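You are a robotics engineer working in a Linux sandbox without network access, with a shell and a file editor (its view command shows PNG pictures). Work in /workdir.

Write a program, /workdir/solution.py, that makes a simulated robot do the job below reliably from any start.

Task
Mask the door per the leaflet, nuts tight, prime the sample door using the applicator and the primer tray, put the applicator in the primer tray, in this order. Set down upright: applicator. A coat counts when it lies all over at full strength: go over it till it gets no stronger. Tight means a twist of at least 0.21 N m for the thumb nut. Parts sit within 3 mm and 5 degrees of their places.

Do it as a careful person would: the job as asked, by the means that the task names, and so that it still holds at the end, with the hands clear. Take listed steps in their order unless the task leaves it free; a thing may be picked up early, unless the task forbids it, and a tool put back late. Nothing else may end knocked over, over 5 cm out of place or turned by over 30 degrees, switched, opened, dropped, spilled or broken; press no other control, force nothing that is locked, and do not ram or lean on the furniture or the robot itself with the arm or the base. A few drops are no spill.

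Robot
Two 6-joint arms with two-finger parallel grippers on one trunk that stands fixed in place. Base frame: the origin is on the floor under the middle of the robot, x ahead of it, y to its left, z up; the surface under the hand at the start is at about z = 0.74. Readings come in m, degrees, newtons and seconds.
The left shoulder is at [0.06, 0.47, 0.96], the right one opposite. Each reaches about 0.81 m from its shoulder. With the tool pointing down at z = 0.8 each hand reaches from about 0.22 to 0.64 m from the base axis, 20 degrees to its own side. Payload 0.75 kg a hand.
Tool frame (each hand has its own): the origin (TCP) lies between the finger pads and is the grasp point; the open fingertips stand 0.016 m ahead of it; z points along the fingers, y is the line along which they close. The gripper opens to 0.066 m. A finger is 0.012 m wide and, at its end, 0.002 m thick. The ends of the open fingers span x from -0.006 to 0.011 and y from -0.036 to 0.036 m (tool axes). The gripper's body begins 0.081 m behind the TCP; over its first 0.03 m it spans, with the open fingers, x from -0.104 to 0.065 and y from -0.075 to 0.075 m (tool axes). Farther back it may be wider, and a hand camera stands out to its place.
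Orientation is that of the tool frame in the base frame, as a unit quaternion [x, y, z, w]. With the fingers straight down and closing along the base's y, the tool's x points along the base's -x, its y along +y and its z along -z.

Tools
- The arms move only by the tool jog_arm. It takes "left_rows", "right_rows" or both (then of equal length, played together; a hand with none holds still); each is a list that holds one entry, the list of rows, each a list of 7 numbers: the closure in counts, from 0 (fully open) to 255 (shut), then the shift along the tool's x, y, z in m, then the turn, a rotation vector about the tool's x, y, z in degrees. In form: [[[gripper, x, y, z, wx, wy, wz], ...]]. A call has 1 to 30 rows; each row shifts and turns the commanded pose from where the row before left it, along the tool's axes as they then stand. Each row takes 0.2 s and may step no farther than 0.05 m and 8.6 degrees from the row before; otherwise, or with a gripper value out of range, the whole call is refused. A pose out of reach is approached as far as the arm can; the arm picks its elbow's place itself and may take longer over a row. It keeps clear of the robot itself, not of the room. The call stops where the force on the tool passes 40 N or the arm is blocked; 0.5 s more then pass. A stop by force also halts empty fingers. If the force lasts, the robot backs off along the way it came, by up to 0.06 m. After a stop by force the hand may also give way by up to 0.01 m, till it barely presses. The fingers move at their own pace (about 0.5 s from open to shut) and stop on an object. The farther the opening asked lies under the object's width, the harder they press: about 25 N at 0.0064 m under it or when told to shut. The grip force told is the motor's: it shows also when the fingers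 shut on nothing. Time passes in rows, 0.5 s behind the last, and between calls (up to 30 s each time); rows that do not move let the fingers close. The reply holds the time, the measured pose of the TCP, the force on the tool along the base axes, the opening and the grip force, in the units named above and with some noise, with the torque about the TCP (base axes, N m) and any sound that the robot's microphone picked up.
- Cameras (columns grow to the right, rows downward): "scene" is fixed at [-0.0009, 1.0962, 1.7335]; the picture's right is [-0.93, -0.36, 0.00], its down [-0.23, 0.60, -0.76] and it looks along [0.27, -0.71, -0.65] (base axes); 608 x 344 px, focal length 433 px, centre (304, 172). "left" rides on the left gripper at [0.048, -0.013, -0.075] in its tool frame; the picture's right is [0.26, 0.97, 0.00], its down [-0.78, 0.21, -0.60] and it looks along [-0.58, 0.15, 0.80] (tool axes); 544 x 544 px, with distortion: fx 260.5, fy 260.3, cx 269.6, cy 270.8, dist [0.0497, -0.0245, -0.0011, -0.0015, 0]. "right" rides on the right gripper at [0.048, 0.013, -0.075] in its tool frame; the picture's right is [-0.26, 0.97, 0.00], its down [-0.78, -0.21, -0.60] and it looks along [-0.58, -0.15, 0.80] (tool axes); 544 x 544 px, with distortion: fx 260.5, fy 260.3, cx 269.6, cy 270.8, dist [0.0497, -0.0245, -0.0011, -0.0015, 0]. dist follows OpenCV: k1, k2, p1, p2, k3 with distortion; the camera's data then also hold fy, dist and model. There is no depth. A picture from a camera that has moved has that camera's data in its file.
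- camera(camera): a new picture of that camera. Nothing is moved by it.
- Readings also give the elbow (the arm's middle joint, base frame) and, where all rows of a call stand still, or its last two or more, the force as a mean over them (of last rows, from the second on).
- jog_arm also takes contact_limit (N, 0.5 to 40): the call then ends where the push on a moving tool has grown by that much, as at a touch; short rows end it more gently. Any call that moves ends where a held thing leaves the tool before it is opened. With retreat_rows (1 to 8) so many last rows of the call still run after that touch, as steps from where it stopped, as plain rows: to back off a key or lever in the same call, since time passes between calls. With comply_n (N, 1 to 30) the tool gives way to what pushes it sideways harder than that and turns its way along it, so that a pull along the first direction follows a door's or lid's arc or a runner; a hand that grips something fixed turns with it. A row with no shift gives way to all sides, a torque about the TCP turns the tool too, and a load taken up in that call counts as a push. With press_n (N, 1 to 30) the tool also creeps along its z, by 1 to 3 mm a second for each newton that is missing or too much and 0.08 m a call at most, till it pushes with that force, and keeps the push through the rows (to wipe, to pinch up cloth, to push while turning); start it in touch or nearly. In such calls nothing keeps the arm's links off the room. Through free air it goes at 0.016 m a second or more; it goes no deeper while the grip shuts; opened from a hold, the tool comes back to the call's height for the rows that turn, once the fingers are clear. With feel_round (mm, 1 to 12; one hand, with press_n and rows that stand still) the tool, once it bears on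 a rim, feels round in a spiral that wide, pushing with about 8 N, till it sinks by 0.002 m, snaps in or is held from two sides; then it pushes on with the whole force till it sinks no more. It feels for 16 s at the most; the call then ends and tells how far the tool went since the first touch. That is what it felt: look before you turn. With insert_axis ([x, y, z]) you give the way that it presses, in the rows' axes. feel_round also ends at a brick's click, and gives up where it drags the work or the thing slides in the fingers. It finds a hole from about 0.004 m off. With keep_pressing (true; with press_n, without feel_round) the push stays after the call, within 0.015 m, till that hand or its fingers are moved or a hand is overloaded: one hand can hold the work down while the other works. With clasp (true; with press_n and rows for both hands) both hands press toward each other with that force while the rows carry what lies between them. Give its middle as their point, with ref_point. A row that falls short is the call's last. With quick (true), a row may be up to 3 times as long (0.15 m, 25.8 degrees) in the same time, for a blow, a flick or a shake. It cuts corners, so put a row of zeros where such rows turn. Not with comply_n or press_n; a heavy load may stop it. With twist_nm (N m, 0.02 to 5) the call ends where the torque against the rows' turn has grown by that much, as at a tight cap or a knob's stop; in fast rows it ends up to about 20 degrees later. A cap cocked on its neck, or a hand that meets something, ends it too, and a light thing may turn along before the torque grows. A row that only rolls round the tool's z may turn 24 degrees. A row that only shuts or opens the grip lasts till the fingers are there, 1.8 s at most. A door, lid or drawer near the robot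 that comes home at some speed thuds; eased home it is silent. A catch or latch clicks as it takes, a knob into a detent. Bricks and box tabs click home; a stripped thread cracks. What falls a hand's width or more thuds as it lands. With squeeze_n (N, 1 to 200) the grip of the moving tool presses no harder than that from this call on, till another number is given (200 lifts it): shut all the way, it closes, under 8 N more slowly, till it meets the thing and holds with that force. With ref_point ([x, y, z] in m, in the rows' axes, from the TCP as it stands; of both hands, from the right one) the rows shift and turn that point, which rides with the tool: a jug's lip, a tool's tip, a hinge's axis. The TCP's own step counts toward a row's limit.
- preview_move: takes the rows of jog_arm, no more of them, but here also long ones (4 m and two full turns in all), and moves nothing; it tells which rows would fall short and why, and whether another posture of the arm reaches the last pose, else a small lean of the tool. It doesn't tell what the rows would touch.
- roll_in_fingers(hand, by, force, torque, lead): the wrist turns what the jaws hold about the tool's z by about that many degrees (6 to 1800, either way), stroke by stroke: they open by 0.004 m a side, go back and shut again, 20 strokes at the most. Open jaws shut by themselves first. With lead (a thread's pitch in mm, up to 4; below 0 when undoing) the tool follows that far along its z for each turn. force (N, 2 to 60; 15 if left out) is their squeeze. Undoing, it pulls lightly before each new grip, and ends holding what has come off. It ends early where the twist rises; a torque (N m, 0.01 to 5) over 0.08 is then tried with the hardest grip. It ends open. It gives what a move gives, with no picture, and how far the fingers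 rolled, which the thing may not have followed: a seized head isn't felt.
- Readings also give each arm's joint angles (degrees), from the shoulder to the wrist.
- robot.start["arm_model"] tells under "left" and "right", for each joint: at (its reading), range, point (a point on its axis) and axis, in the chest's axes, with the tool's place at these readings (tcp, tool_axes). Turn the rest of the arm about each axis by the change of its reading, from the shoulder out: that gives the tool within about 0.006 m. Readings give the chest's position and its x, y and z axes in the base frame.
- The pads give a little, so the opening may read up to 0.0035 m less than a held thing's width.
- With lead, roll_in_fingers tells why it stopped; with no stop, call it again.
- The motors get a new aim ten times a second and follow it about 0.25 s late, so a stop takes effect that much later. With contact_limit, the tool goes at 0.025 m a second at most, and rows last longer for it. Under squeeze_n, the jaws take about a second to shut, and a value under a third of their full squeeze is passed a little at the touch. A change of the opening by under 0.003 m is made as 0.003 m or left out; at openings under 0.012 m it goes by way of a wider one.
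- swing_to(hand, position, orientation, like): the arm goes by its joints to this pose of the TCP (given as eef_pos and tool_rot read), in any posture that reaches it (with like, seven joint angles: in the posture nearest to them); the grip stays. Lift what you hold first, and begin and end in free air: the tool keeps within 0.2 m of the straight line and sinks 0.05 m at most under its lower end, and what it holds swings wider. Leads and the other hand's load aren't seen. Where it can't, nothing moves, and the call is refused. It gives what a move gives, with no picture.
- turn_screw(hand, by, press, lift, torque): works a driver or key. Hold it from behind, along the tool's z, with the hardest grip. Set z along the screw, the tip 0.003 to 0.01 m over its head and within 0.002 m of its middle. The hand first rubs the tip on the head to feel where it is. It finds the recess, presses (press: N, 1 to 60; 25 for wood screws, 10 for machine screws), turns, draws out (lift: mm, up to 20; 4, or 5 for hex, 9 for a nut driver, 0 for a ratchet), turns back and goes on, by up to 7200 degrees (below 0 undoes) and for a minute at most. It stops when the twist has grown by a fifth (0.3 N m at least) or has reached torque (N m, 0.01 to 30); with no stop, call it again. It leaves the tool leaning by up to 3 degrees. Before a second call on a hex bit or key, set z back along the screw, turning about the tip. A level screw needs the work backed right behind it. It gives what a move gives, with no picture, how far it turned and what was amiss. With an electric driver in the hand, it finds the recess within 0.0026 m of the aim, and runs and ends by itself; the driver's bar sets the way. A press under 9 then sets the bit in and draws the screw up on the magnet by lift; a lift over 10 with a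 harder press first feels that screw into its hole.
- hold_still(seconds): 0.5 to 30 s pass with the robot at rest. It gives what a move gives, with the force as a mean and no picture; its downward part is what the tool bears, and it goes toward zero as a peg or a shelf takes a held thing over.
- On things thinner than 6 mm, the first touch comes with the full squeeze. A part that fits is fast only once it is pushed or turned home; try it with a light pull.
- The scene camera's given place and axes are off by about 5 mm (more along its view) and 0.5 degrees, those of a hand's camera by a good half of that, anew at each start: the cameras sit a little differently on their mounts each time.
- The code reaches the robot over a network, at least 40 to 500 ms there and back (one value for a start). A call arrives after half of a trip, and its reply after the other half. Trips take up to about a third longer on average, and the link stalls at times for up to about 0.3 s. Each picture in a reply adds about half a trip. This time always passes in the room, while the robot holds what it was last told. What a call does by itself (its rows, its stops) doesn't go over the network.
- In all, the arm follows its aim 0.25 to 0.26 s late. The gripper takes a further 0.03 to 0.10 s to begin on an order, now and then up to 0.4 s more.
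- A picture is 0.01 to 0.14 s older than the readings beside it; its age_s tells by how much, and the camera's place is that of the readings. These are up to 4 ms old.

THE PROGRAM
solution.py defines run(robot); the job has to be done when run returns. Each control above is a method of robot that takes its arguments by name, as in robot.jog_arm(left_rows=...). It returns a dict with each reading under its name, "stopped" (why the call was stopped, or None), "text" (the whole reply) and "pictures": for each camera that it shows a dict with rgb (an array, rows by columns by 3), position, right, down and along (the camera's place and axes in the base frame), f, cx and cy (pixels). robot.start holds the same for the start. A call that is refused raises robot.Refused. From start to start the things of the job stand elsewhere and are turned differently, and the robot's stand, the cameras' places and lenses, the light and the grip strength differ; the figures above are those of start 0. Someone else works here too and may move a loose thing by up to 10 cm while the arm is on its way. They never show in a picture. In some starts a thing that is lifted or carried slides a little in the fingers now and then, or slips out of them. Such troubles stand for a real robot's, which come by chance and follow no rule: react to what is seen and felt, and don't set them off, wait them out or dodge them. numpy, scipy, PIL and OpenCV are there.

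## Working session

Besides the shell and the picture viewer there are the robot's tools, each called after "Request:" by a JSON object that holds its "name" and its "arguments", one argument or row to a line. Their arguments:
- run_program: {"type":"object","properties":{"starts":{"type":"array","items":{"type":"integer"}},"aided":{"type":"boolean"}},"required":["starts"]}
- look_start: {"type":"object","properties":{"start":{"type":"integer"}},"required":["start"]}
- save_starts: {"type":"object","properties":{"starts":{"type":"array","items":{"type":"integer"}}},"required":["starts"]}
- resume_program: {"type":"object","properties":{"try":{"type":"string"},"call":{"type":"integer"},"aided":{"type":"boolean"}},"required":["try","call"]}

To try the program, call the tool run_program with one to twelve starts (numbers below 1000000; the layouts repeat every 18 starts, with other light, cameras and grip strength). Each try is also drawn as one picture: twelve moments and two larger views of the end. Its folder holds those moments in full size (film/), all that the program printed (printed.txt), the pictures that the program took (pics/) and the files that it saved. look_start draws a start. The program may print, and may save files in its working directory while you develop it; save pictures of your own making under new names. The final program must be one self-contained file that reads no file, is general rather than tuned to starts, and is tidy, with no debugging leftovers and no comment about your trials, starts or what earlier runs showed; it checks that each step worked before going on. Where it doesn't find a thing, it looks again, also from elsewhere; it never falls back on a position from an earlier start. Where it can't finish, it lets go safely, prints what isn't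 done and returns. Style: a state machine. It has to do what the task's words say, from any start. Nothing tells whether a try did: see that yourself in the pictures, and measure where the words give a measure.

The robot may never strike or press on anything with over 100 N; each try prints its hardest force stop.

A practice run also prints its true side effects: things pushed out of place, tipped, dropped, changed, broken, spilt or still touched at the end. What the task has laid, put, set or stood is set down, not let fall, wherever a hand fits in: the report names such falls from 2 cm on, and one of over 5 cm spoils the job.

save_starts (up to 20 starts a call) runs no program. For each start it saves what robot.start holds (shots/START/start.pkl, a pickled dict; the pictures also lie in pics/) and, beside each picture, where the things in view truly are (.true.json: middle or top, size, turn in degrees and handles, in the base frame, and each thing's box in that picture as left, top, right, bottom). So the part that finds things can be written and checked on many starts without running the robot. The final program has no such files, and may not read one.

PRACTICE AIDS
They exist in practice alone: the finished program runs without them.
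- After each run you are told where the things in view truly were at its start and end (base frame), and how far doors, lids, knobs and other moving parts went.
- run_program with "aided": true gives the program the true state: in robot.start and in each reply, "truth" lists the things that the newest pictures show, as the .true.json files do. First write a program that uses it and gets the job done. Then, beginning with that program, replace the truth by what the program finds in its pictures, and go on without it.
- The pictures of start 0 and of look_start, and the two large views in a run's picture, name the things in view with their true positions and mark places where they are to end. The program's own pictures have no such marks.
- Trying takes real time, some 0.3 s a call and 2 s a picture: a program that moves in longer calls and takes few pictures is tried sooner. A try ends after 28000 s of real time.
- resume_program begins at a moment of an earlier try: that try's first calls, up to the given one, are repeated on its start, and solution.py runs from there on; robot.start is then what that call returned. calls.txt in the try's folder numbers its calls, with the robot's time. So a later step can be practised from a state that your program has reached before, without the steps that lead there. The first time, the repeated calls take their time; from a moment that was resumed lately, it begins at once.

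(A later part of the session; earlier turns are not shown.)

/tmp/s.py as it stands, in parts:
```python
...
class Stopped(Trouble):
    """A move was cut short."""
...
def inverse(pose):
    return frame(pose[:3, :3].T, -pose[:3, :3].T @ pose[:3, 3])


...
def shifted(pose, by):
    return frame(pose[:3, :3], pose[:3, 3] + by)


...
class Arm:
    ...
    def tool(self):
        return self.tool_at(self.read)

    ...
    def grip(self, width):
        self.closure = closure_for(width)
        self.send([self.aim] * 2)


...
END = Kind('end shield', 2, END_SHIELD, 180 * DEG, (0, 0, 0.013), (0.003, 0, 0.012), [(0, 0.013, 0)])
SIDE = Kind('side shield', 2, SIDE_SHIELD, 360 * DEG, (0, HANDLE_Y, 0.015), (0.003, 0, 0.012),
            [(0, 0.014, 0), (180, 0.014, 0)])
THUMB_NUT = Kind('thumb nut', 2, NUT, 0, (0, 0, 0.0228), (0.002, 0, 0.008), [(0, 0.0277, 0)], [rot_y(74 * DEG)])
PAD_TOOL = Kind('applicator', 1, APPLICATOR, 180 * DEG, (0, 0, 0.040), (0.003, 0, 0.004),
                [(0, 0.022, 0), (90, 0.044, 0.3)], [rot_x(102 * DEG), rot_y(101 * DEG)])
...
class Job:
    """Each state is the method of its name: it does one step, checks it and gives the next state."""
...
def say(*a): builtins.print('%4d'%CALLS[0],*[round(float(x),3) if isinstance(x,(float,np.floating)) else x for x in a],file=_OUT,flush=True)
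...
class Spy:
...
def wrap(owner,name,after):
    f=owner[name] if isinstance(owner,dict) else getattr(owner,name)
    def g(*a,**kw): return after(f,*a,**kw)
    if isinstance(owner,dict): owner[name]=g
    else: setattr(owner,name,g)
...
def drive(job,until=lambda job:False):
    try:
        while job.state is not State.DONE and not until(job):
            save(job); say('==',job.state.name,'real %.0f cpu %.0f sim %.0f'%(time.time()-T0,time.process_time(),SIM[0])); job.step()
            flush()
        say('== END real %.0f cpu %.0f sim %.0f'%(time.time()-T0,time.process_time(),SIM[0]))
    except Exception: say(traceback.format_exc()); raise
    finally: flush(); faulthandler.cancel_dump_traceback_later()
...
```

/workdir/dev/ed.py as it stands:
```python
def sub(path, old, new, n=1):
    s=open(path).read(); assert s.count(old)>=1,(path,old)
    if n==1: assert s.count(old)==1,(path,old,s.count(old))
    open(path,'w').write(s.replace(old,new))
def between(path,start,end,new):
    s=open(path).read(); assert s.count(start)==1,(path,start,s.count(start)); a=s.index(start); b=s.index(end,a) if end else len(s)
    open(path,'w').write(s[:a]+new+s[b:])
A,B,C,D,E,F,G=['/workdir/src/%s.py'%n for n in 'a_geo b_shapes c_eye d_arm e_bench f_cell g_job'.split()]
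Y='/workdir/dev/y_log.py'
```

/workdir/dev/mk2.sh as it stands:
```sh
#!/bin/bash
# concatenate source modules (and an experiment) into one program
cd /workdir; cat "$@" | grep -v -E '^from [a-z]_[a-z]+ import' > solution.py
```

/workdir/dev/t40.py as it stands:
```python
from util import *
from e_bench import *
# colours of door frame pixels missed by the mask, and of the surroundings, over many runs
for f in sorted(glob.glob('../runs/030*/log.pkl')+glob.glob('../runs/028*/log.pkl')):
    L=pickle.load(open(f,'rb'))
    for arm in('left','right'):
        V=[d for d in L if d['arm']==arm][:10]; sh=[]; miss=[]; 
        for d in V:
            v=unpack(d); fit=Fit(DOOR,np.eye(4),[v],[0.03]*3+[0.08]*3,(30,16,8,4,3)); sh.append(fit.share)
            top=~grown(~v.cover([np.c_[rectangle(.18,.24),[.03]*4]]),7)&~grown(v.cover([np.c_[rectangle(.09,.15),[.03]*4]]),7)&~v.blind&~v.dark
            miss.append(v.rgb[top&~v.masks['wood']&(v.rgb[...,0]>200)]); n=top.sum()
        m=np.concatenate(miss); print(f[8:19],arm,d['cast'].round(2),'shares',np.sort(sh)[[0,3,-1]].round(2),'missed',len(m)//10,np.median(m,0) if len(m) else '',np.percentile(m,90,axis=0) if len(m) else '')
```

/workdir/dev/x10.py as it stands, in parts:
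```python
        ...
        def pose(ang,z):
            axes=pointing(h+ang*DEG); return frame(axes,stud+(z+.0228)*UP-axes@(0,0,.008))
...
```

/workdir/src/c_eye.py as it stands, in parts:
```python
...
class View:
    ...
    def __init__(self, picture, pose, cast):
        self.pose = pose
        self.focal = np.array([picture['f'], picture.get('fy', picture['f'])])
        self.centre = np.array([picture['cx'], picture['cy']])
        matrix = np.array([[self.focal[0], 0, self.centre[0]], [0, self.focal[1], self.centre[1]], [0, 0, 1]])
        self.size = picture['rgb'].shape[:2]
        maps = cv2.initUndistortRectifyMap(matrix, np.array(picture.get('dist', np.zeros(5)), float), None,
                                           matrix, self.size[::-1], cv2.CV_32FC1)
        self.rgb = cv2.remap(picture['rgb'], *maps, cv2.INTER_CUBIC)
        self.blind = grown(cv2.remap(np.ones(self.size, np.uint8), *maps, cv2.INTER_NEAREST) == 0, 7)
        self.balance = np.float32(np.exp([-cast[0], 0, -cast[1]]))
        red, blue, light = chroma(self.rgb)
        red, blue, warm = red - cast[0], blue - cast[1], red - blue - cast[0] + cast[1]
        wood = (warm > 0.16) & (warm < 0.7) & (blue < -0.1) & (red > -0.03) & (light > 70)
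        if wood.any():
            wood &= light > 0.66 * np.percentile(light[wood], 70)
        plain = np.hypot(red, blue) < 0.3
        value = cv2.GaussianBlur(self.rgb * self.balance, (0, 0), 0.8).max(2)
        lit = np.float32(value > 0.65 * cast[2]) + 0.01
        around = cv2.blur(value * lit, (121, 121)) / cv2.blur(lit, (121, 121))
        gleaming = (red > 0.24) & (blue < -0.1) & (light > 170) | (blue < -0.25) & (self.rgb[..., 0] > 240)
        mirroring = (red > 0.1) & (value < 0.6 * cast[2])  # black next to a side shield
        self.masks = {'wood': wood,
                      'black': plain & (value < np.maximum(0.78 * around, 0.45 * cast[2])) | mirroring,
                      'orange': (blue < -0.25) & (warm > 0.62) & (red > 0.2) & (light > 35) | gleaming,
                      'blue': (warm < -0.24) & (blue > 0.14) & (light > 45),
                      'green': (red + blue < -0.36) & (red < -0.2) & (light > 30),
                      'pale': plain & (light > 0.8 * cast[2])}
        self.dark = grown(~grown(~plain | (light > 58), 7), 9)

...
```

```bash
cd /workdir && python - <<'E'
import sys; sys.path.insert(0,'dev')
from ed import *
sub(C,'''        if wood.any():
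''','''        wood |= (self.rgb[..., :2].min(2) > 240) & (blue < -0.05) & (warm < 0.7)  # overexposed
        if wood.any():
''')
E
cd dev; python t40.py 2>&1 | awk '{print}' | cut -c1-150 | grep "t53\|t63\|t69\|t74\|t83\|t72\|t86"
```

```text
028_start53 left [ -0.02  -0.03 151.26] shares [0.96 0.99 1.01] missed 135 [211. 206. 181.] [228. 222. 196.]
028_start53 right [  0.    -0.05 158.11] shares [0.96 0.98 1.  ] missed 88 [255. 254. 234.] [255. 255. 241.]
028_start63 left [  0.05  -0.11 165.67] shares [0.95 0.98 1.  ] missed 590 [253. 238. 185.] [255. 254. 219.]
028_start63 right [ -0.    -0.1  186.35] shares [0.97 0.98 1.  ] missed 130 [254. 254. 219.] [255. 255. 225.]
028_start69 left [ -0.03  -0.04 178.57] shares [0.87 0.96 1.  ] missed 1491 [255. 255. 237.] [255. 255. 249.]
028_start69 right [  0.    -0.06 167.72] shares [0.94 0.97 1.  ] missed 386 [243. 232. 198.] [250. 238. 203.]
028_start72 left [ -0.04   0.02 165.54] shares [0.95 0.99 1.  ] missed 87 [239. 233. 214.] [240. 234. 216.]
028_start72 right [ -0.08   0.03 168.11] shares [0.96 0.98 1.  ] missed 23 [255. 254. 250.] [255. 255. 253.]
028_start74 left [ -0.03  -0.   140.46] shares [0.95 0.99 1.  ] missed 252 [203. 200. 181.] [214. 211. 190.]
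028_start74 right [ -0.04  -0.02 185.3 ] shares [0.94 0.98 1.  ] missed 440 [255. 254. 244.] [255. 255. 251.]
030_start83 left [  0.01  -0.04 176.72] shares [0.94 0.98 1.  ] missed 408 [254. 254. 237.] [255. 255. 244.]
030_start83 right [  0.05  -0.05 186.83] shares [0.86 0.93 1.  ] missed 2332 [254. 254. 236.] [255. 255. 246.]
030_start86 left [ -0.04   0.   162.52] shares [0.98 1.   1.01] missed 0  
030_start86 right [ -0.05   0.01 179.16] shares [0.95 0.97 1.  ] missed 2 [255. 255. 246.] [255.  255.  248.4]
```

```bash
cd /workdir && cat > dev/z_drop2.py <<'E'
from y_log import *
RNG=[None]; LEFT={}
def _tk(f,c,a,t,g):
    f(c,a,t,g); k=t.kind
    if LEFT[k][0]>0 and RNG[0].random()<LEFT[k][1]:
        LEFT[k][0]-=1
        say('DROP',k.name,'at',(a.tool@inverse(a.hold))[:3,3]*1000)
        a.grip(a.grasp.span+0.008); a.grip(0)
        raise Stopped('injected drop')
wrap(Cell,'take',_tk)
MOVED={}
def _pt(f,c,a,s):
    t=a.load; f(c,a,s)
    if t.kind not in MOVED and t.pose[2,3]>0.01:
        MOVED[t.kind]=1; t.pose=shifted(t.pose,(0,-0.045*np.sign(t.pose[1,3]),0) if t.kind is not SIDE else (0.025,0.03,0)); say('MISLED',t.kind.name)
wrap(Cell,'put',_pt)
wrap(G,'run_down',lambda f,c,n:0.3)
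def run(robot):
    RNG[0]=np.random.default_rng(int(abs(sum(robot.start['left_joint angles'])+robot.start['right_contact_force'][0]*77)*1000))
    LEFT.update({END:[1,.15],SIDE:[1,.15],THUMB_NUT:[3,.7],PAD_TOOL:[2,.45]})
    drive(Job(Spy(robot)))
E
dev/mk2.sh src/[a-g]_*.py dev/y_log.py dev/z_drop2.py; cp solution.py /tmp/s.py; cd /tmp && python -c "import s" ; rm -f /tmp/out.txt; rm -rf /workdir/runs/0{0,1}*/pics
```

```text
(no output)
```

Request:
{"name": "run_program", "arguments": {
  "starts": [78,79,80,81,82,83,84,85,86,87,72,89]
}}

```text
start 78: the program ran to its end; ended at 1319 s after 515 calls; force stops 0; side effects: none; picture: runs/031_start78/film.png
truly, at the start (base frame, m): end shield middle [0.433, 0.186, 0.75], turned -90.0 degrees; side shield middle [0.416, 0.311, 0.751], turned -164.0 degrees; end shield middle [0.489, -0.215, 0.75], turned -92.0 degrees; side shield middle [0.457, 0.487, 0.751], turned -23.0 degrees; thumb nut middle [0.275, -0.035, 0.754], turned -79.0 degrees; thumb nut middle [0.319, -0.178, 0.754], turned 54.0 degrees; applicator middle [0.372, -0.415, 0.769], turned 8.0 degrees; sample door middle [0.445, -0.02, 0.761], turned -90.0 degrees; primer tray middle [0.742, -0.313, 0.749], turned -95.0 degrees; mask tray top [0.742, -0.313, 0.744], turned -95.0 degrees; leaflet middle [0.71, 0.089, 0.873], turned -81.0 degrees
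truly, at the end (base frame, m): end shield middle [0.445, 0.079, 0.781], turned -90.0 degrees; side shield middle [0.529, -0.02, 0.781], turned -90.0 degrees; end shield middle [0.444, -0.121, 0.781], turned -90.0 degrees; side shield middle [0.362, -0.021, 0.781], turned 90.0 degrees; thumb nut middle [0.553, -0.02, 0.798], turned 161.0 degrees; applicator middle [0.744, -0.312, 0.779], turned -80.0 degrees; sample door middle [0.445, -0.02, 0.761], turned -90.0 degrees; primer tray middle [0.742, -0.313, 0.749], turned -95.0 degrees; mask tray top [0.742, -0.313, 0.744], turned -95.0 degrees
mount: injected drop
mount: injected drop
mount: injected drop
mount: the thumb nut cannot be brought to its place
mount: the near thumb nut does not lie at its place
the far thumb nut is down and resists with 0.30 N m
the near thumb nut is down and resists with 0.30 N m
dip: injected drop

start 79: the program ran to its end; ended at 1160 s after 479 calls; force stops 1, the hardest at 40 N; side effects: none; picture: runs/031_start79/film.png
truly, at the start (base frame, m): end shield middle [0.483, 0.262, 0.75], turned -91.0 degrees; side shield middle [0.49, 0.371, 0.751], turned -5.0 degrees; end shield middle [0.44, -0.104, 0.75], turned -90.0 degrees; side shield middle [0.498, 0.532, 0.751], turned -8.0 degrees; thumb nut middle [0.372, -0.303, 0.754], turned -108.0 degrees; thumb nut middle [0.312, -0.275, 0.754], turned 54.0 degrees; applicator middle [0.452, -0.185, 0.769], turned -6.0 degrees; sample door middle [0.445, 0.08, 0.761], turned -90.0 degrees; primer tray middle [0.551, -0.314, 0.749], turned -115.0 degrees; mask tray top [0.551, -0.314, 0.744], turned -115.0 degrees
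truly, at the end (base frame, m): end shield middle [0.446, 0.179, 0.781], turned -90.0 degrees; side shield middle [0.529, 0.079, 0.781], turned -90.0 degrees; end shield middle [0.444, -0.02, 0.781], turned -90.0 degrees; side shield middle [0.362, 0.079, 0.781], turned 90.0 degrees; thumb nut middle [0.337, 0.08, 0.798], turned -156.0 degrees; thumb nut middle [0.553, 0.08, 0.798], turned -29.0 degrees; applicator middle [0.553, -0.314, 0.779], turned 80.0 degrees; sample door middle [0.445, 0.08, 0.761], turned -90.0 degrees; primer tray middle [0.551, -0.314, 0.749], turned -115.0 degrees; mask tray top [0.551, -0.314, 0.744], turned -115.0 degrees
mount: injected drop
mount: injected drop
mount: injected drop
the far thumb nut is down and resists with 0.30 N m
the near thumb nut is down and resists with 0.30 N m
wipe: the applicator is not where it was

start 80: the program ran to its end; ended at 1102 s after 502 calls; force stops 1, the hardest at 40 N; side effects: none; picture: runs/031_start80/film.png
truly, at the start (base frame, m): end shield middle [0.58, 0.229, 0.75], turned -92.0 degrees; side shield middle [0.443, 0.337, 0.751], turned 8.0 degrees; end shield middle [0.478, -0.176, 0.75], turned -82.0 degrees; side shield middle [0.514, 0.522, 0.751], turned -176.0 degrees; thumb nut middle [0.404, -0.412, 0.754], turned -160.0 degrees; thumb nut middle [0.462, -0.271, 0.754], turned -46.0 degrees; applicator middle [0.497, -0.4, 0.769], turned -87.0 degrees; sample door middle [0.495, 0.03, 0.761], turned -90.0 degrees; primer tray middle [0.655, -0.4, 0.749], turned 41.0 degrees; mask tray top [0.655, -0.4, 0.744], turned 41.0 degrees
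truly, at the end (base frame, m): end shield middle [0.494, 0.131, 0.781], turned -90.0 degrees; side shield middle [0.578, 0.03, 0.781], turned -90.0 degrees; end shield middle [0.495, -0.069, 0.781], turned -90.0 degrees; side shield middle [0.411, 0.03, 0.781], turned 90.0 degrees; thumb nut middle [0.603, 0.03, 0.798], turned -61.0 degrees; thumb nut middle [0.432, -0.238, 0.754], turned 132.0 degrees; applicator middle [0.497, -0.4, 0.769], turned -87.0 degrees; sample door middle [0.495, 0.03, 0.761], turned -90.0 degrees; primer tray middle [0.655, -0.4, 0.749], turned 41.0 degrees; mask tray top [0.655, -0.4, 0.744], turned 41.0 degrees
mount: injected drop
mount: injected drop
mount: injected drop
mount: the thumb nut is not where it was
mount: the thumb nut is not where it was
mount: the thumb nut is not where it was
mount: the thumb nut is not where it was
mount: the thumb nut is not where it was
mount: the thumb nut is not where it was
mount: the thumb nut is not where it was
not done: putting on the near thumb nut
not done: tightening the far thumb nut
not done: tightening the near thumb nut
not done: priming the door
not done: putting the applicator in the tray

start 81: the program ran to its end; ended at 1793 s after 800 calls; force stops 0; side effects: applicator was let fall 3 cm into its place; picture: runs/031_start81/film.png
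truly, at the start (base frame, m): end shield middle [0.472, 0.288, 0.75], turned -107.0 degrees; side shield middle [0.558, 0.403, 0.751], turned 0.0 degrees; end shield middle [0.294, -0.251, 0.75], turned -179.0 degrees; side shield middle [0.456, 0.522, 0.751], turned 1.0 degrees; thumb nut middle [0.373, -0.22, 0.754], turned 160.0 degrees; thumb nut middle [0.429, -0.241, 0.754], turned -79.0 degrees; applicator middle [0.394, -0.119, 0.769], turned 72.0 degrees; sample door middle [0.445, 0.08, 0.761], turned -90.0 degrees; primer tray middle [0.536, -0.305, 0.749], turned 73.0 degrees; mask tray top [0.536, -0.305, 0.744], turned 73.0 degrees
truly, at the end (base frame, m): end shield middle [0.445, 0.18, 0.781], turned -90.0 degrees; side shield middle [0.528, 0.08, 0.781], turned -90.0 degrees; end shield middle [0.445, -0.02, 0.781], turned -90.0 degrees; side shield middle [0.362, 0.08, 0.781], turned 90.0 degrees; thumb nut middle [0.337, 0.08, 0.798], turned 78.0 degrees; thumb nut middle [0.553, 0.08, 0.798], turned 83.0 degrees; applicator middle [0.464, 0.045, 0.786], turned 103.0 degrees; sample door middle [0.445, 0.08, 0.761], turned -90.0 degrees; primer tray middle [0.537, -0.305, 0.749], turned 73.0 degrees; mask tray top [0.537, -0.305, 0.744], turned 73.0 degrees
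mount: the side shield is not where it was
mount: injected drop
mount: injected drop
the far thumb nut is down and resists with 0.30 N m
the near thumb nut is down and resists with 0.30 N m
dip: injected drop
wipe: the applicator is not where it was
stow: injected drop
recover: the right arm was stopped: stopped in row 9 (right hand): the held thing left the tool; the commanded pose is now the measured one
stow: the applicator cannot be brought to its place
stow: the applicator cannot be brought to its place
stow: the applicator cannot be brought to its place
stow: the applicator cannot be brought to its place
not done: putting the applicator in the tray

start 82: the program ran to its end; ended at 1350 s after 533 calls; force stops 0; side effects: none; picture: runs/031_start82/film.png
truly, at the start (base frame, m): end shield middle [0.384, 0.291, 0.75], turned -90.0 degrees; side shield middle [0.465, 0.384, 0.751], turned -1.0 degrees; end shield middle [0.422, -0.128, 0.75], turned -89.0 degrees; side shield middle [0.457, 0.526, 0.751], turned -22.0 degrees; thumb nut middle [0.31, -0.056, 0.754], turned 17.0 degrees; thumb nut middle [0.6, -0.228, 0.754], turned -94.0 degrees; applicator middle [0.318, -0.241, 0.769], turned 140.0 degrees; sample door middle [0.445, 0.08, 0.761], turned -90.0 degrees; primer tray middle [0.508, -0.232, 0.749], turned 93.0 degrees; mask tray top [0.508, -0.232, 0.744], turned 93.0 degrees; leaflet middle [0.714, 0.178, 0.873], turned -91.0 degrees
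truly, at the end (base frame, m): end shield middle [0.446, 0.179, 0.781], turned -90.0 degrees; side shield middle [0.529, 0.079, 0.781], turned -90.0 degrees; end shield middle [0.444, -0.021, 0.781], turned -90.0 degrees; side shield middle [0.362, 0.079, 0.781], turned 90.0 degrees; thumb nut middle [0.553, 0.08, 0.798], turned 7.0 degrees; thumb nut middle [0.337, 0.08, 0.798], turned -74.0 degrees; applicator middle [0.512, -0.231, 0.779], turned 93.0 degrees; sample door middle [0.445, 0.08, 0.761], turned -90.0 degrees; primer tray middle [0.508, -0.232, 0.749], turned 93.0 degrees; mask tray top [0.508, -0.232, 0.744], turned 93.0 degrees
mount: injected drop
mount: injected drop
mount: injected drop
the far thumb nut is down and resists with 0.30 N m
the near thumb nut is down and resists with 0.30 N m
wipe: the applicator is not where it was
wipe: injected drop
wipe: injected drop

start 83: the program ran to its end; ended at 989 s after 418 calls; force stops 4, the hardest at 40 N; side effects: none; picture: runs/031_start83/film.png
truly, at the start (base frame, m): end shield middle [0.5, 0.224, 0.75], turned -97.0 degrees; side shield middle [0.552, 0.328, 0.751], turned 2.0 degrees; end shield middle [0.461, -0.17, 0.75], turned -101.0 degrees; side shield middle [0.584, 0.53, 0.751], turned -2.0 degrees; thumb nut middle [0.603, -0.262, 0.754], turned 112.0 degrees; thumb nut middle [0.607, -0.382, 0.754], turned 3.0 degrees; applicator middle [0.362, -0.284, 0.769], turned -123.0 degrees; sample door middle [0.495, 0.03, 0.761], turned -90.0 degrees; primer tray middle [0.489, -0.316, 0.749], turned 88.0 degrees; mask tray top [0.489, -0.316, 0.744], turned 88.0 degrees
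truly, at the end (base frame, m): end shield middle [0.495, 0.13, 0.781], turned -90.0 degrees; side shield middle [0.578, 0.03, 0.781], turned -90.0 degrees; end shield middle [0.494, -0.07, 0.781], turned -90.0 degrees; side shield middle [0.411, 0.03, 0.781], turned 90.0 degrees; thumb nut middle [0.596, -0.205, 0.754], turned -101.0 degrees; thumb nut middle [0.651, -0.425, 0.754], turned 86.0 degrees; applicator middle [0.362, -0.284, 0.769], turned -123.0 degrees; sample door middle [0.495, 0.03, 0.761], turned -90.0 degrees; primer tray middle [0.489, -0.316, 0.749], turned 88.0 degrees; mask tray top [0.489, -0.316, 0.744], turned 88.0 degrees
mount: injected drop
mount: injected drop
mount: injected drop
mount: injected drop
mount: the thumb nut is not where it was
mount: the thumb nut is not where it was
mount: the thumb nut is not where it was
mount: the thumb nut cannot be brought to its place
not done: putting on the far thumb nut
not done: putting on the near thumb nut
not done: tightening the far thumb nut
not done: tightening the near thumb nut
not done: priming the door
not done: putting the applicator in the tray

start 84: the program ran to its end; ended at 1382 s after 572 calls; force stops 0; side effects: none; picture: runs/031_start84/film.png
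truly, at the start (base frame, m): end shield middle [0.459, 0.318, 0.75], turned -94.0 degrees; side shield middle [0.477, 0.415, 0.751], turned 4.0 degrees; end shield middle [0.448, -0.094, 0.75], turned -90.0 degrees; side shield middle [0.496, 0.605, 0.751], turned 50.0 degrees; thumb nut middle [0.274, 0.035, 0.754], turned -19.0 degrees; thumb nut middle [0.327, -0.023, 0.754], turned -165.0 degrees; applicator middle [0.352, -0.206, 0.769], turned 38.0 degrees; sample door middle [0.445, 0.13, 0.761], turned -90.0 degrees; primer tray middle [0.431, -0.313, 0.749], turned 91.0 degrees; mask tray top [0.431, -0.313, 0.744], turned 91.0 degrees
truly, at the end (base frame, m): end shield middle [0.445, 0.229, 0.781], turned -90.0 degrees; side shield middle [0.362, 0.129, 0.781], turned 90.0 degrees; end shield middle [0.445, 0.03, 0.781], turned -90.0 degrees; side shield middle [0.529, 0.129, 0.781], turned -90.0 degrees; thumb nut middle [0.553, 0.13, 0.798], turned 99.0 degrees; thumb nut middle [0.337, 0.13, 0.798], turned 113.0 degrees; applicator middle [0.431, -0.313, 0.779], turned 106.0 degrees; sample door middle [0.445, 0.13, 0.761], turned -90.0 degrees; primer tray middle [0.432, -0.313, 0.749], turned 91.0 degrees; mask tray top [0.432, -0.313, 0.744], turned 91.0 degrees
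mount: injected drop
mount: injected drop
mount: injected drop
mount: the thumb nut is not where it was
the far thumb nut is down and resists with 0.30 N m
the near thumb nut is down and resists with 0.30 N m
wipe: the applicator is not where it was
wipe: injected drop
wipe: injected drop

start 85: the program ran to its end; ended at 1065 s after 388 calls; force stops 0; side effects: mask nut0 on the floor; picture: runs/031_start85/film.png
truly, at the start (base frame, m): end shield middle [0.434, 0.273, 0.75], turned 81.0 degrees; side shield middle [0.414, 0.38, 0.751], turned -2.0 degrees; end shield middle [0.428, -0.134, 0.75], turned -96.0 degrees; side shield middle [0.403, 0.553, 0.751], turned -34.0 degrees; thumb nut middle [0.27, -0.325, 0.754], turned 170.0 degrees; thumb nut middle [0.534, -0.212, 0.754], turned -130.0 degrees; applicator middle [0.544, -0.316, 0.769], turned 135.0 degrees; sample door middle [0.445, 0.08, 0.761], turned -90.0 degrees; primer tray middle [0.407, -0.361, 0.749], turned 106.0 degrees; mask tray top [0.407, -0.361, 0.744], turned 106.0 degrees; leaflet middle [0.715, 0.092, 0.873], turned -81.0 degrees
truly, at the end (base frame, m): end shield middle [0.446, 0.18, 0.781], turned 90.0 degrees; side shield middle [0.362, 0.079, 0.781], turned 90.0 degrees; end shield middle [0.445, -0.02, 0.781], turned -90.0 degrees; side shield middle [0.528, 0.08, 0.781], turned -90.0 degrees; thumb nut middle [0.115, -0.265, 0.014], turned -129.0 degrees; thumb nut middle [0.493, -0.25, 0.754], turned 35.0 degrees; applicator middle [0.544, -0.316, 0.769], turned 135.0 degrees; sample door middle [0.445, 0.08, 0.761], turned -90.0 degrees; primer tray middle [0.407, -0.361, 0.749], turned 106.0 degrees; mask tray top [0.407, -0.361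, 0.744], turned 106.0 degrees
mount: the end shield is not where it was
mount: injected drop
mount: injected drop
mount: the thumb nut cannot be brought to its place
mount: the thumb nut cannot be brought to its place
mount: the thumb nut is not where it was
mount: the thumb nut is not where it was
not done: putting on the far thumb nut
not done: putting on the near thumb nut
not done: tightening the far thumb nut
not done: tightening the near thumb nut
not done: priming the door
not done: putting the applicator in the tray

start 86: the program ran to its end; ended at 1027 s after 464 calls; force stops 0; side effects: none; picture: runs/031_start86/film.png
truly, at the start (base frame, m): end shield middle [0.415, 0.309, 0.75], turned -88.0 degrees; side shield middle [0.423, 0.408, 0.751], turned 2.0 degrees; end shield middle [0.506, -0.125, 0.75], turned -93.0 degrees; side shield middle [0.477, 0.595, 0.751], turned -57.0 degrees; thumb nut middle [0.467, -0.269, 0.754], turned 73.0 degrees; thumb nut middle [0.472, -0.359, 0.754], turned 159.0 degrees; applicator middle [0.308, -0.162, 0.769], turned -87.0 degrees; sample door middle [0.445, 0.13, 0.761], turned -90.0 degrees; primer tray middle [0.625, -0.27, 0.749], turned -79.0 degrees; mask tray top [0.625, -0.27, 0.744], turned -79.0 degrees
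truly, at the end (base frame, m): end shield middle [0.445, 0.229, 0.781], turned -90.0 degrees; side shield middle [0.362, 0.129, 0.781], turned 90.0 degrees; end shield middle [0.445, 0.03, 0.781], turned -90.0 degrees; side shield middle [0.529, 0.129, 0.781], turned -90.0 degrees; thumb nut middle [0.418, -0.312, 0.754], turned -175.0 degrees; thumb nut middle [0.399, -0.384, 0.754], turned 59.0 degrees; applicator middle [0.308, -0.162, 0.769], turned -87.0 degrees; sample door middle [0.445, 0.13, 0.761], turned -90.0 degrees; primer tray middle [0.625, -0.27, 0.749], turned -79.0 degrees; mask tray top [0.625, -0.27, 0.744], turned -79.0 degrees
mount: injected drop
mount: injected drop
mount: injected drop
mount: injected drop
mount: the thumb nut cannot be brought to its place
mount: the thumb nut cannot be brought to its place
mount: the thumb nut is not where it was
not done: putting on the far thumb nut
not done: putting on the near thumb nut
not done: tightening the far thumb nut
not done: tightening the near thumb nut
not done: priming the door
not done: putting the applicator in the tray

start 87: the program ran to its end; ended at 980 s after 440 calls; force stops 1, the hardest at 40 N; side effects: none; picture: runs/031_start87/film.png
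truly, at the start (base frame, m): end shield middle [0.401, 0.278, 0.75], turned -89.0 degrees; side shield middle [0.367, 0.363, 0.751], turned -2.0 degrees; end shield middle [0.424, -0.203, 0.75], turned 2.0 degrees; side shield middle [0.456, 0.532, 0.751], turned 21.0 degrees; thumb nut middle [0.32, -0.265, 0.754], turned -144.0 degrees; thumb nut middle [0.344, -0.195, 0.754], turned -19.0 degrees; applicator middle [0.32, -0.406, 0.769], turned 94.0 degrees; sample door middle [0.395, 0.08, 0.761], turned -90.0 degrees; primer tray middle [0.552, -0.225, 0.749], turned 170.0 degrees; mask tray top [0.552, -0.225, 0.744], turned 170.0 degrees
truly, at the end (base frame, m): end shield middle [0.395, 0.18, 0.781], turned -90.0 degrees; side shield middle [0.312, 0.079, 0.781], turned 90.0 degrees; end shield middle [0.396, -0.019, 0.781], turned 90.0 degrees; side shield middle [0.479, 0.079, 0.781], turned -90.0 degrees; thumb nut middle [0.287, 0.08, 0.798], turned 74.0 degrees; thumb nut middle [0.503, 0.08, 0.798], turned 58.0 degrees; applicator middle [0.555, -0.225, 0.779], turned -100.0 degrees; sample door middle [0.395, 0.08, 0.761], turned -90.0 degrees; primer tray middle [0.552, -0.225, 0.749], turned 170.0 degrees; mask tray top [0.552, -0.225, 0.744], turned 170.0 degrees
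mount: injected drop
mount: injected drop
mount: injected drop
mount: injected drop
the far thumb nut is down and resists with 0.30 N m
the near thumb nut is down and resists with 0.30 N m

start 72: the program ran to its end; ended at 991 s after 437 calls; force stops 0; side effects: none; picture: runs/031_start72/film.png
truly, at the start (base frame, m): end shield middle [0.543, 0.163, 0.75], turned -96.0 degrees; side shield middle [0.487, 0.269, 0.751], turned 2.0 degrees; end shield middle [0.571, -0.238, 0.75], turned 97.0 degrees; side shield middle [0.445, 0.459, 0.751], turned 103.0 degrees; thumb nut middle [0.608, -0.453, 0.754], turned -11.0 degrees; thumb nut middle [0.522, -0.396, 0.754], turned -41.0 degrees; applicator middle [0.334, -0.049, 0.769], turned 97.0 degrees; sample door middle [0.495, -0.02, 0.761], turned -90.0 degrees; primer tray middle [0.356, -0.283, 0.749], turned 86.0 degrees; mask tray top [0.356, -0.283, 0.744], turned 86.0 degrees
truly, at the end (base frame, m): end shield middle [0.494, 0.08, 0.781], turned -90.0 degrees; side shield middle [0.579, -0.019, 0.781], turned -90.0 degrees; end shield middle [0.496, -0.12, 0.781], turned 90.0 degrees; side shield middle [0.412, -0.021, 0.781], turned 90.0 degrees; thumb nut middle [0.603, -0.02, 0.798], turned -32.0 degrees; thumb nut middle [0.483, -0.457, 0.754], turned -24.0 degrees; applicator middle [0.334, -0.049, 0.769], turned 97.0 degrees; sample door middle [0.495, -0.02, 0.761], turned -90.0 degrees; primer tray middle [0.356, -0.283, 0.749], turned 86.0 degrees; mask tray top [0.356, -0.283, 0.744], turned 86.0 degrees
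mount: injected drop
mount: the side shield is not where it was
mount: injected drop
mount: the thumb nut cannot be brought to its place
mount: the thumb nut cannot be brought to its place
mount: the thumb nut cannot be brought to its place
mount: the thumb nut cannot be brought to its place
mount: the thumb nut cannot be brought to its place
mount: the thumb nut is not where it was
not done: putting on the near thumb nut
not done: tightening the far thumb nut
not done: tightening the near thumb nut
not done: priming the door
not done: putting the applicator in the tray

start 89: the program ran to its end; ended at 1127 s after 459 calls; force stops 0; side effects: none; picture: runs/031_start89/film.png
truly, at the start (base frame, m): end shield middle [0.516, 0.278, 0.75], turned -94.0 degrees; side shield middle [0.471, 0.368, 0.751], turned 2.0 degrees; end shield middle [0.49, -0.115, 0.75], turned -93.0 degrees; side shield middle [0.476, 0.553, 0.751], turned -54.0 degrees; thumb nut middle [0.302, 0.048, 0.754], turned -104.0 degrees; thumb nut middle [0.525, -0.398, 0.754], turned 11.0 degrees; applicator middle [0.325, -0.203, 0.769], turned 77.0 degrees; sample door middle [0.495, 0.08, 0.761], turned -90.0 degrees; primer tray middle [0.625, -0.232, 0.749], turned -90.0 degrees; mask tray top [0.625, -0.232, 0.744], turned -90.0 degrees
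truly, at the end (base frame, m): end shield middle [0.494, 0.18, 0.781], turned -90.0 degrees; side shield middle [0.412, 0.08, 0.781], turned 90.0 degrees; end shield middle [0.495, -0.02, 0.781], turned -90.0 degrees; side shield middle [0.579, 0.08, 0.781], turned -90.0 degrees; thumb nut middle [0.603, 0.08, 0.798], turned -24.0 degrees; thumb nut middle [0.387, 0.08, 0.798], turned -13.0 degrees; applicator middle [0.627, -0.23, 0.779], turned 60.0 degrees; sample door middle [0.495, 0.08, 0.761], turned -90.0 degrees; primer tray middle [0.626, -0.232, 0.749], turned -90.0 degrees; mask tray top [0.626, -0.232, 0.744], turned -90.0 degrees
mount: injected drop
the far thumb nut is down and resists with 0.30 N m
the near thumb nut is down and resists with 0.30 N m
dip: injected drop
wipe: the applicator is not where it was
stow: injected drop
```

```bash
cd /workdir && for s in 78 80 83 85 86 72; do echo "### $s"; awk '/DROP thumb/{on=1} /TIGHTEN/{on=0} on' runs/031_start$s/out.txt | grep  "DROP\|take thumb\|locate thumb\|!! mount: the\|check thumb\|STOP" | awk '/locate/{l=$0; next} {if(l)print l; l=""; print}' | sed 's/ locate thumb nut//; s/ cpu [0-9]*//; s/thumb nut//; s/(the readings.*//' | cut -c1-150 | head -34; done
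```

```text
### 78
 164 DROP  at [-127.38 -158.15   30.55]
 193    18 -170 -14 0 t0 n120 q0.95 | -127 -159 0 t0 n205 q0.94
 193 take  right lean 35 head 0 at [-127.06 -159.25    0.4 ] 120
 196   check  [-0.39  0.88 -0.43 -0.04 -0.03 -0.  ] 46 0.96 0.96
 198   check  [-0.39 -0.08  0.2  -0.07 -0.09  0.  ] 46 0.92 0.92
 201 DROP  at [-128.1  -159.13   31.11]
 230    18 -127 -159 0 t0 n208 q0.96 | -169 -14 0 t0 n120 q0.94
 230 take  right lean 35 head 0 at [-127.55 -159.99    0.38] 120
 233   check  [-0.64  0.82 -0.36 -0.01  0.04  0.  ] 46 0.98 0.98
 235   check  [-0.11 -0.06  0.28 -0.01 -0.07 -0.  ] 46 0.92 0.92
 238 DROP  at [-127.76 -158.09   31.37]
 267   askew 282 -169 -14 0 t0 n123 q0.98 | 244 668 67 t93 n34 q0.57 | -215 558 62 t56 n23 q0.43 | -148 -196 3 t50 n66 q0.43 | -225 362 31 t91 n23 q0.
 267 take  right lean 28 head 0 at [-169.84  -14.54    0.92] 160
 271   check  [-0.29  0.49  0.43 -0.13  0.19 -0.  ] 36 0.75 0.75
 273   check  [-0.18  0.18 -0.15 -0.03  0.25  0.  ] 33 0.66 0.66
 290 !! mount: the  cannot be brought to its place
 340   askew 280 -157 -211 -5 t12 n113 q0.47 | -141 -208 5 t88 n103 q0.39 | -224 -348 48 t90 n41 q0.38 | -225 -376 33 t90 n37 q0.36 | -225 -398 14 t91
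 340 take  right lean -7 head 0 at [-157.88 -211.2    -5.49] 60
 342   check  [-0.39  0.4  -1.69  0.01 -0.03  0.  ] 21 0.55 0.55
 344   check  [-0.18 -0.11 -2.27 -0.18  0.14 -0.  ] 21 0.50 0.50
 367 !! mount: the near  does not lie at its place
 392   askew 281 -114 -43 46 t72 n201 q0.79 | -225 360 24 t91 n25 q0.46 | -199 369 1 t77 n23 q0.41 | -225 -346 33 t87 n20 q0.38 | -200 579 26 t89 n19 
 392 take  left lean -28 head 0 at [-114.91  -43.75   46.11] -146
 395   check  [-0.67 -0.48 -0.1  -0.03  0.01  0.5 ] 26 0.68 0.68
 397   check  [-0.23 -0.4  -0.7  -0.    0.   -0.2 ] 17 0.53 0.53
### 80
 172 DROP  at [ -32.15 -301.98   31.15]
 201   askew 282 -91 -442 1 t0 n92 q0.91 | -49 -277 -3 t54 n67 q0.58 | -59 -251 6 t57 n60 q0.48 | -218 563 49 t56 n23 q0.43 | -227 585 54 t74 n20 q0.4
 201 take  right lean 49 head 0 at [ -91.31 -442.87    1.64] 100
 205   check  [ 0.51  0.85  0.15 -0.07  0.15  0.  ] 48 0.96 0.96
 207   check  [ 0.1  -0.93  0.89 -0.09  0.09  0.  ] 38 0.75 0.75
 210 DROP  at [ -94.12 -441.62   32.43]
 239   askew 282 -94 -441 2 t0 n93 q0.93 | -52 -275 -5 t42 n67 q0.71 | -59 -251 7 t57 n58 q0.46 | -93 -455 7 t73 n47 q0.43 | -200 341 27 t73 n20 q0.37
 239 take  right lean 49 head 0 at [ -94.38 -441.37    2.19] 100
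 243   check  [ 0.67  0.44  0.07 -0.09 -0.01  0.  ] 48 0.96 0.96
 245   check  [ 0.06 -0.96  0.19 -0.05  0.03  0.  ] 40 0.77 0.77
 248 DROP  at [ -94.   -441.24   32.11]
 277    18 -95 -439 1 t0 n92 q0.91 | -52 -275 -5 t42 n64 q0.66
 277 take  right lean 49 head 0 at [ -95.69 -439.04    1.95] 100
 281   check  GONE 0 0.00 0.00
 281 !! mount: the  is not where it was
 308    18 -63 -379 0 t0 n131 q0.90 | -52 -275 -6 t42 n68 q0.71
 308 take  right lean 49 head 0 at [ -63.27 -379.33    0.3 ] -60
 312   check  [ 0.55 -1.67  0.72  0.04  0.03  0.  ] 44 0.90 0.90
 314   check  [-0.62  0.87  0.94  0.04  0.01  0.  ] 42 0.81 0.81
 331 take  right lean 21 head 0 at [ -52.72 -275.81   -6.11] 145
 334   check  [ 1.97 -0.43 -1.29 -0.01 -0.01 -0.27] 24 0.50 0.37
 336   check  GONE 16 0.33 0.25
 336 !! mount: the  is not where it was
 363    17 -52 -275 -6 t42 n69 q0.72 | -69 -266 0 t0 n46 q0.47
 363 take  right lean 28 head 0 at [ -52.74 -275.59   -6.41] 147
 367   check  [ 0.92 -1.65 -0.96  0.    0.   -7.8 ] 25 0.52 0.39
 369   check  GONE 14 0.28 0.21
 369 !! mount: the  is not where it was
 396    17 -52 -275 -6 t42 n68 q0.72 | -69 -266 -1 t0 n47 q0.48
 396 take  right lean 28 head 0 at [ -52.67 -275.63   -6.27] 146
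 400   check  [ 1.8  -0.09 -0.83  0.02  0.02  0.47] 22 0.47 0.34
 402   check  GONE 14 0.29 0.21
 402 !! mount: the  is not where it was
 429    17 -52 -275 -6 t42 n69 q0.71
### 83
 256 DROP  at [ 112.75 -411.03   33.54]
 285   askew 282 108 -292 0 t0 n203 q0.92 | -207 596 36 t88 n30 q0.57 | 161 -450 0 t36 n128 q0.53 | 146 -446 5 t68 n133 q0.51 | 119 -570 24 t18 n26 q0
 285 take  right lean 49 head 0 at [ 108.5  -292.78    0.13] 60
 288   check  [ 0.96  1.59  0.17 -0.01 -0.04  0.  ] 48 0.96 0.96
 290   check  [-0.4  -0.45  0.59  0.01  0.04 -0.  ] 45 0.87 0.87
 295 DROP  at [ 106.85 -291.     29.69]
 324   askew 282 163 -450 0 t41 n109 q0.56 | -209 597 35 t89 n28 q0.52 | -235 309 56 t90 n22 q0.51 | 147 -543 35 t20 n27 q0.51 | 105 -245 0 t54 n111 q
 324 take  right lean 49 head 0 at [ 105.21 -245.21    0.38] 111
 327   check  GONE 13 0.25 0.24
 327 !! mount: the  is not where it was
 354   askew 282 174 -462 -4 t58 n147 q0.56 | 160 -450 0 t34 n129 q0.53 | 72 -568 25 t18 n26 q0.49 | 112 -243 -9 t41 n104 q0.46 | -237 604 9 t80 n22 q
 354 take  right lean 21 head 0 at [ 160.97 -450.49   -0.82] -139
 358   check  GONE 12 0.26 0.25
 358 !! mount: the  is not where it was
 386   askew 282 169 -466 -3 t55 n144 q0.55 | 163 -450 0 t39 n128 q0.53 | -234 309 54 t91 n20 q0.48 | -226 588 14 t54 n22 q0.42 | -220 567 43 t54 n22 
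 386 take  right lean 49 head 0 at [ 169.93 -466.69   -3.25] 142
 390   check  GONE 14 0.27 0.20
 390 !! mount: the  is not where it was
 417   askew 282 169 -463 -6 t46 n138 q0.54 | 119 -235 -7 t51 n117 q0.54 | 162 -450 0 t38 n118 q0.50 | -233 307 51 t86 n30 q0.43 | -208 596 16 t89 n22
 417 !! mount: the  cannot be brought to its place
### 85
 212 DROP  at [  87.3  -293.86   25.7 ]
 241   askew 282 -175 -405 4 t0 n38 q1.00 | 118 -536 39 t19 n27 q0.51 | 62 -339 -6 t50 n134 q0.50 | -165 -392 -4 t86 n26 q0.49 | -176 -416 5 t76 n24 q
 241 take  right lean -21 head 0 at [-175.4  -405.86    4.61] 40
 244   check  [-0.4   0.81 -1.31  0.02  0.01  0.  ] 38 1.00 1.00
 246   check  [-0.16 -0.2  -2.14 -0.02 -0.03 -0.  ] 36 0.95 0.95
 250 DROP  at [-177.35 -405.76   31.2 ]
 304   askew 281 60 -330 -15 t28 n133 q0.64 | 58 -323 16 t107 n108 q0.42 | 159 -73 -8 t44 n79 q0.41 | -226 -413 20 t92 n41 q0.38 | -227 -344 8 t93 n39
 304 !! mount: the  cannot be brought to its place
 329   askew 282 58 -330 -15 t26 n145 q0.56 | 130 -561 30 t15 n25 q0.47 | 149 -562 29 t14 n25 q0.47 | -224 -389 62 t92 n24 q0.44 | -220 559 53 t54 n22
 329 !! mount: the  cannot be brought to its place
 354   askew 282 57 -329 -14 t24 n136 q0.54 | 124 -564 28 t16 n26 q0.49 | 152 -565 28 t16 n26 q0.48 | -218 557 55 t54 n24 q0.45 | -226 -383 26 t90 n22
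 354 take  right lean 49 head 0 at [  43.26 -314.61    9.06] -75
 357   check  GONE 10 0.19 0.16
 357 !! mount: the  is not where it was
 384   askew 282 58 -329 -14 t26 n136 q0.54 | 154 -560 30 t14 n27 q0.49 | 113 -549 34 t16 n25 q0.46 | -225 558 38 t90 n24 q0.46 | 133 -574 24 t12 n24 
 384 take  right lean 49 head 0 at [  42.84 -314.66   10.  ] -63
 387   check  GONE 10 0.19 0.16
 387 !! mount: the  is not where it was
### 86
 206 DROP  at [  22.05 -400.58   30.07]
 235    18 21 -400 0 t0 n125 q0.93 | 26 -490 1 t0 n86 q0.89
 235 take  right lean 7 head 0 at [  21.31 -400.47    0.9 ] 120
 238   check  [ 0.42  0.55  1.14 -0.13 -0.07 -0.  ] 44 0.98 0.98
 240   check  [-0.04 -0.06  0.27 -0.07 -0.05 -0.  ] 44 0.98 0.98
 243 DROP  at [  19.85 -401.23   29.01]
 297   askew 281 24 -488 3 t2 n150 q0.83 | 250 -514 51 t19 n50 q0.66 | -28 -444 -7 t1 n85 q0.45 | 387 499 47 t12 n96 q0.35
 297 take  right lean 7 head 0 at [  24.89 -488.92    3.27] -80
 300   check  [ 1.12  0.05  0.52 -0.11 -0.    0.  ] 40 0.91 0.91
 302   check  [ 0.13 -0.13 -0.5  -0.22 -0.03 -0.  ] 37 0.84 0.84
 305 DROP  at [  23.6  -491.6    29.69]
 359   askew 281 246 -505 52 t22 n46 q0.59 | -34 -427 -7 t48 n105 q0.51 | -49 -513 -11 t4 n97 q0.44 | -41 -433 2 t58 n83 q0.38 | 387 498 47 t17 n97 q0
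 359 !! mount: the  cannot be brought to its place
 434   askew 277 -26 -442 -13 t4 n131 q0.60 | -47 -516 -13 t4 n111 q0.52 | -41 -498 6 t56 n116 q0.39 | 386 499 48 t14 n95 q0.35 | 380 516 4 t83 n81 q0
 434 !! mount: the  cannot be brought to its place
 459   askew 282 231 -558 31 t15 n33 q0.62 | -34 -514 1 t48 n62 q0.59 | 137 -545 36 t17 n27 q0.51 | 155 -572 26 t14 n27 q0.50 | 189 -546 36 t16 n26 q0
 459 take  right lean -42 head 0 at [ -34.96 -514.98    1.35] 9
 461   check  [ 3.39 -2.05 -1.59 -0.02 -0.06 -3.01] 28 0.62 0.62
 463   check  GONE 11 0.29 0.28
 463 !! mount: the  is not where it was
### 72
 253 DROP  at [  26.18 -379.15   30.06]
 282   askew 282 113 -434 0 t0 n185 q0.90 | 246 674 65 t91 n30 q0.57 | 298 660 68 t93 n28 q0.50 | -9 -439 -15 t5 n86 q0.49 | 305 669 66 t78 n27 q0.48
 282 take  right lean 42 head 0 at [ 113.75 -434.54   -0.04] 60
 285   check  [0.09 1.67 0.5  0.03 0.2  0.  ] 48 0.98 0.98
 287   check  [-0.63 -0.31  0.7   0.01  0.14  0.  ] 45 0.87 0.87
 306 !! mount: the  cannot be brought to its place
 331   askew 281 0 -438 0 t45 n84 q0.55 | -229 516 13 t83 n25 q0.47 | -212 525 4 t85 n23 q0.45 | -13 -424 5 t87 n74 q0.43 | 389 499 47 t14 n105 q0.36
 331 !! mount: the  cannot be brought to its place
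 356   askew 281 -9 -440 -15 t8 n87 q0.50 | -211 525 6 t85 n22 q0.42 | 387 497 47 t23 n116 q0.41 | -208 212 80 t83 n22 q0.39 | -196 -352 51 t73 n18 q0
 356 !! mount: the  cannot be brought to its place
 381   askew 281 -9 -439 -16 t6 n86 q0.51 | 2 -437 -3 t47 n88 q0.51 | -230 515 14 t81 n27 q0.50 | -228 497 -1 t82 n22 q0.44 | 387 498 47 t24 n115 q0.3
 381 !! mount: the  cannot be brought to its place
 406   askew 281 2 -437 -3 t47 n87 q0.51 | -219 496 16 t75 n25 q0.47 | 388 498 47 t25 n114 q0.41 | -210 593 10 t57 n23 q0.39 | -220 485 51 t72 n21 q0.
 406 !! mount: the  cannot be brought to its place
 431   askew 281 -2 -438 2 t44 n83 q0.56 | -229 516 8 t83 n25 q0.46 | -226 499 -14 t84 n23 q0.44 | -14 -425 3 t84 n75 q0.43 | 388 498 47 t24 n113 q0.4
 431 take  right lean -42 head 0 at [  -2.08 -438.21    2.05] 9
 434   check  [ 2.6  -2.46 -1.13 -0.03 -0.13 -9.42] 18 0.41 0.40
 436   check  GONE 13 0.34 0.33
 436 !! mount: the  is not where it was
```

```bash
cd /workdir && ls src dev runs | head -150 && wc -l src/*.py && cat dev/mk2.sh
```

```text
dev:
base.py
cal.pkl
cam.pkl
e2.py
e3.py
e4.py
e41.py
e42.py
e43.py
e44.py
e45.py
e46.py
ed.py
kin.py
lay.py
m1.py
m10.py
m11.py
m12.py
m13.py
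m14.py
m15.py
m2.py
m3.py
m4.py
m5.py
m6.py
m7.py
m8.py
m9.py
mk.sh
mk2.sh
off.py
p1.py
p2.py
p3.py
plot.py
show.sh
src_v1
src_v2
src_v3
src_v4
src_v5
t1.py
t10.py
t11.py
t12.py
t13.py
t14.py
t15.py
t16.py
t17.py
t18.py
t19.py
t2.py
t20.py
t21.py
t22.py
t23.py
t24.py
t25.py
t26.py
t27.py
t28.py
t29.py
t3.py
t30.py
t31.py
t32.py
t33.py
t34.py
t35.py
t4.py
t40.py
t5.py
t6.py
t7.py
t8.py
t9.py
util.py
vis.py
x1.py
x10.py
x11.py
x12.py
x13.py
x14.py
x15.py
x2.py
x3.py
x4.py
x5.py
x6.py
x7.py
x8.py
x9.py
x_cal.py
x_coat.py
x_log.py
y_log.py
z_drop.py
z_drop2.py

runs:
015_start15
016_start15
017_start15
018_start15
019_start15
020_start15
021_start15
022_start15
023_start0
023_start15
024_start0
024_start1
024_start15
024_start8
025_start10
025_start11
025_start12
025_start13
025_start14
025_start2
025_start3
025_start4
025_start5
025_start6
025_start7
025_start9
026_start20
026_start23
026_start29
026_start30
026_start34
026_start35
026_start36
026_start37
026_start42
026_start44
026_start49
026_start51
027_start42
028_start53
028_start55
028_start57
028_start58
028_start61
028_start63
  157 src/a_geo.py
   92 src/b_shapes.py
  225 src/c_eye.py
  251 src/d_arm.py
  273 src/e_bench.py
  330 src/f_cell.py
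  431 src/g_job.py
 1759 total
#!/bin/bash
# concatenate source modules (and an experiment) into one program
cd /workdir; cat "$@" | grep -v -E '^from [a-z]_[a-z]+ import' > solution.py
```

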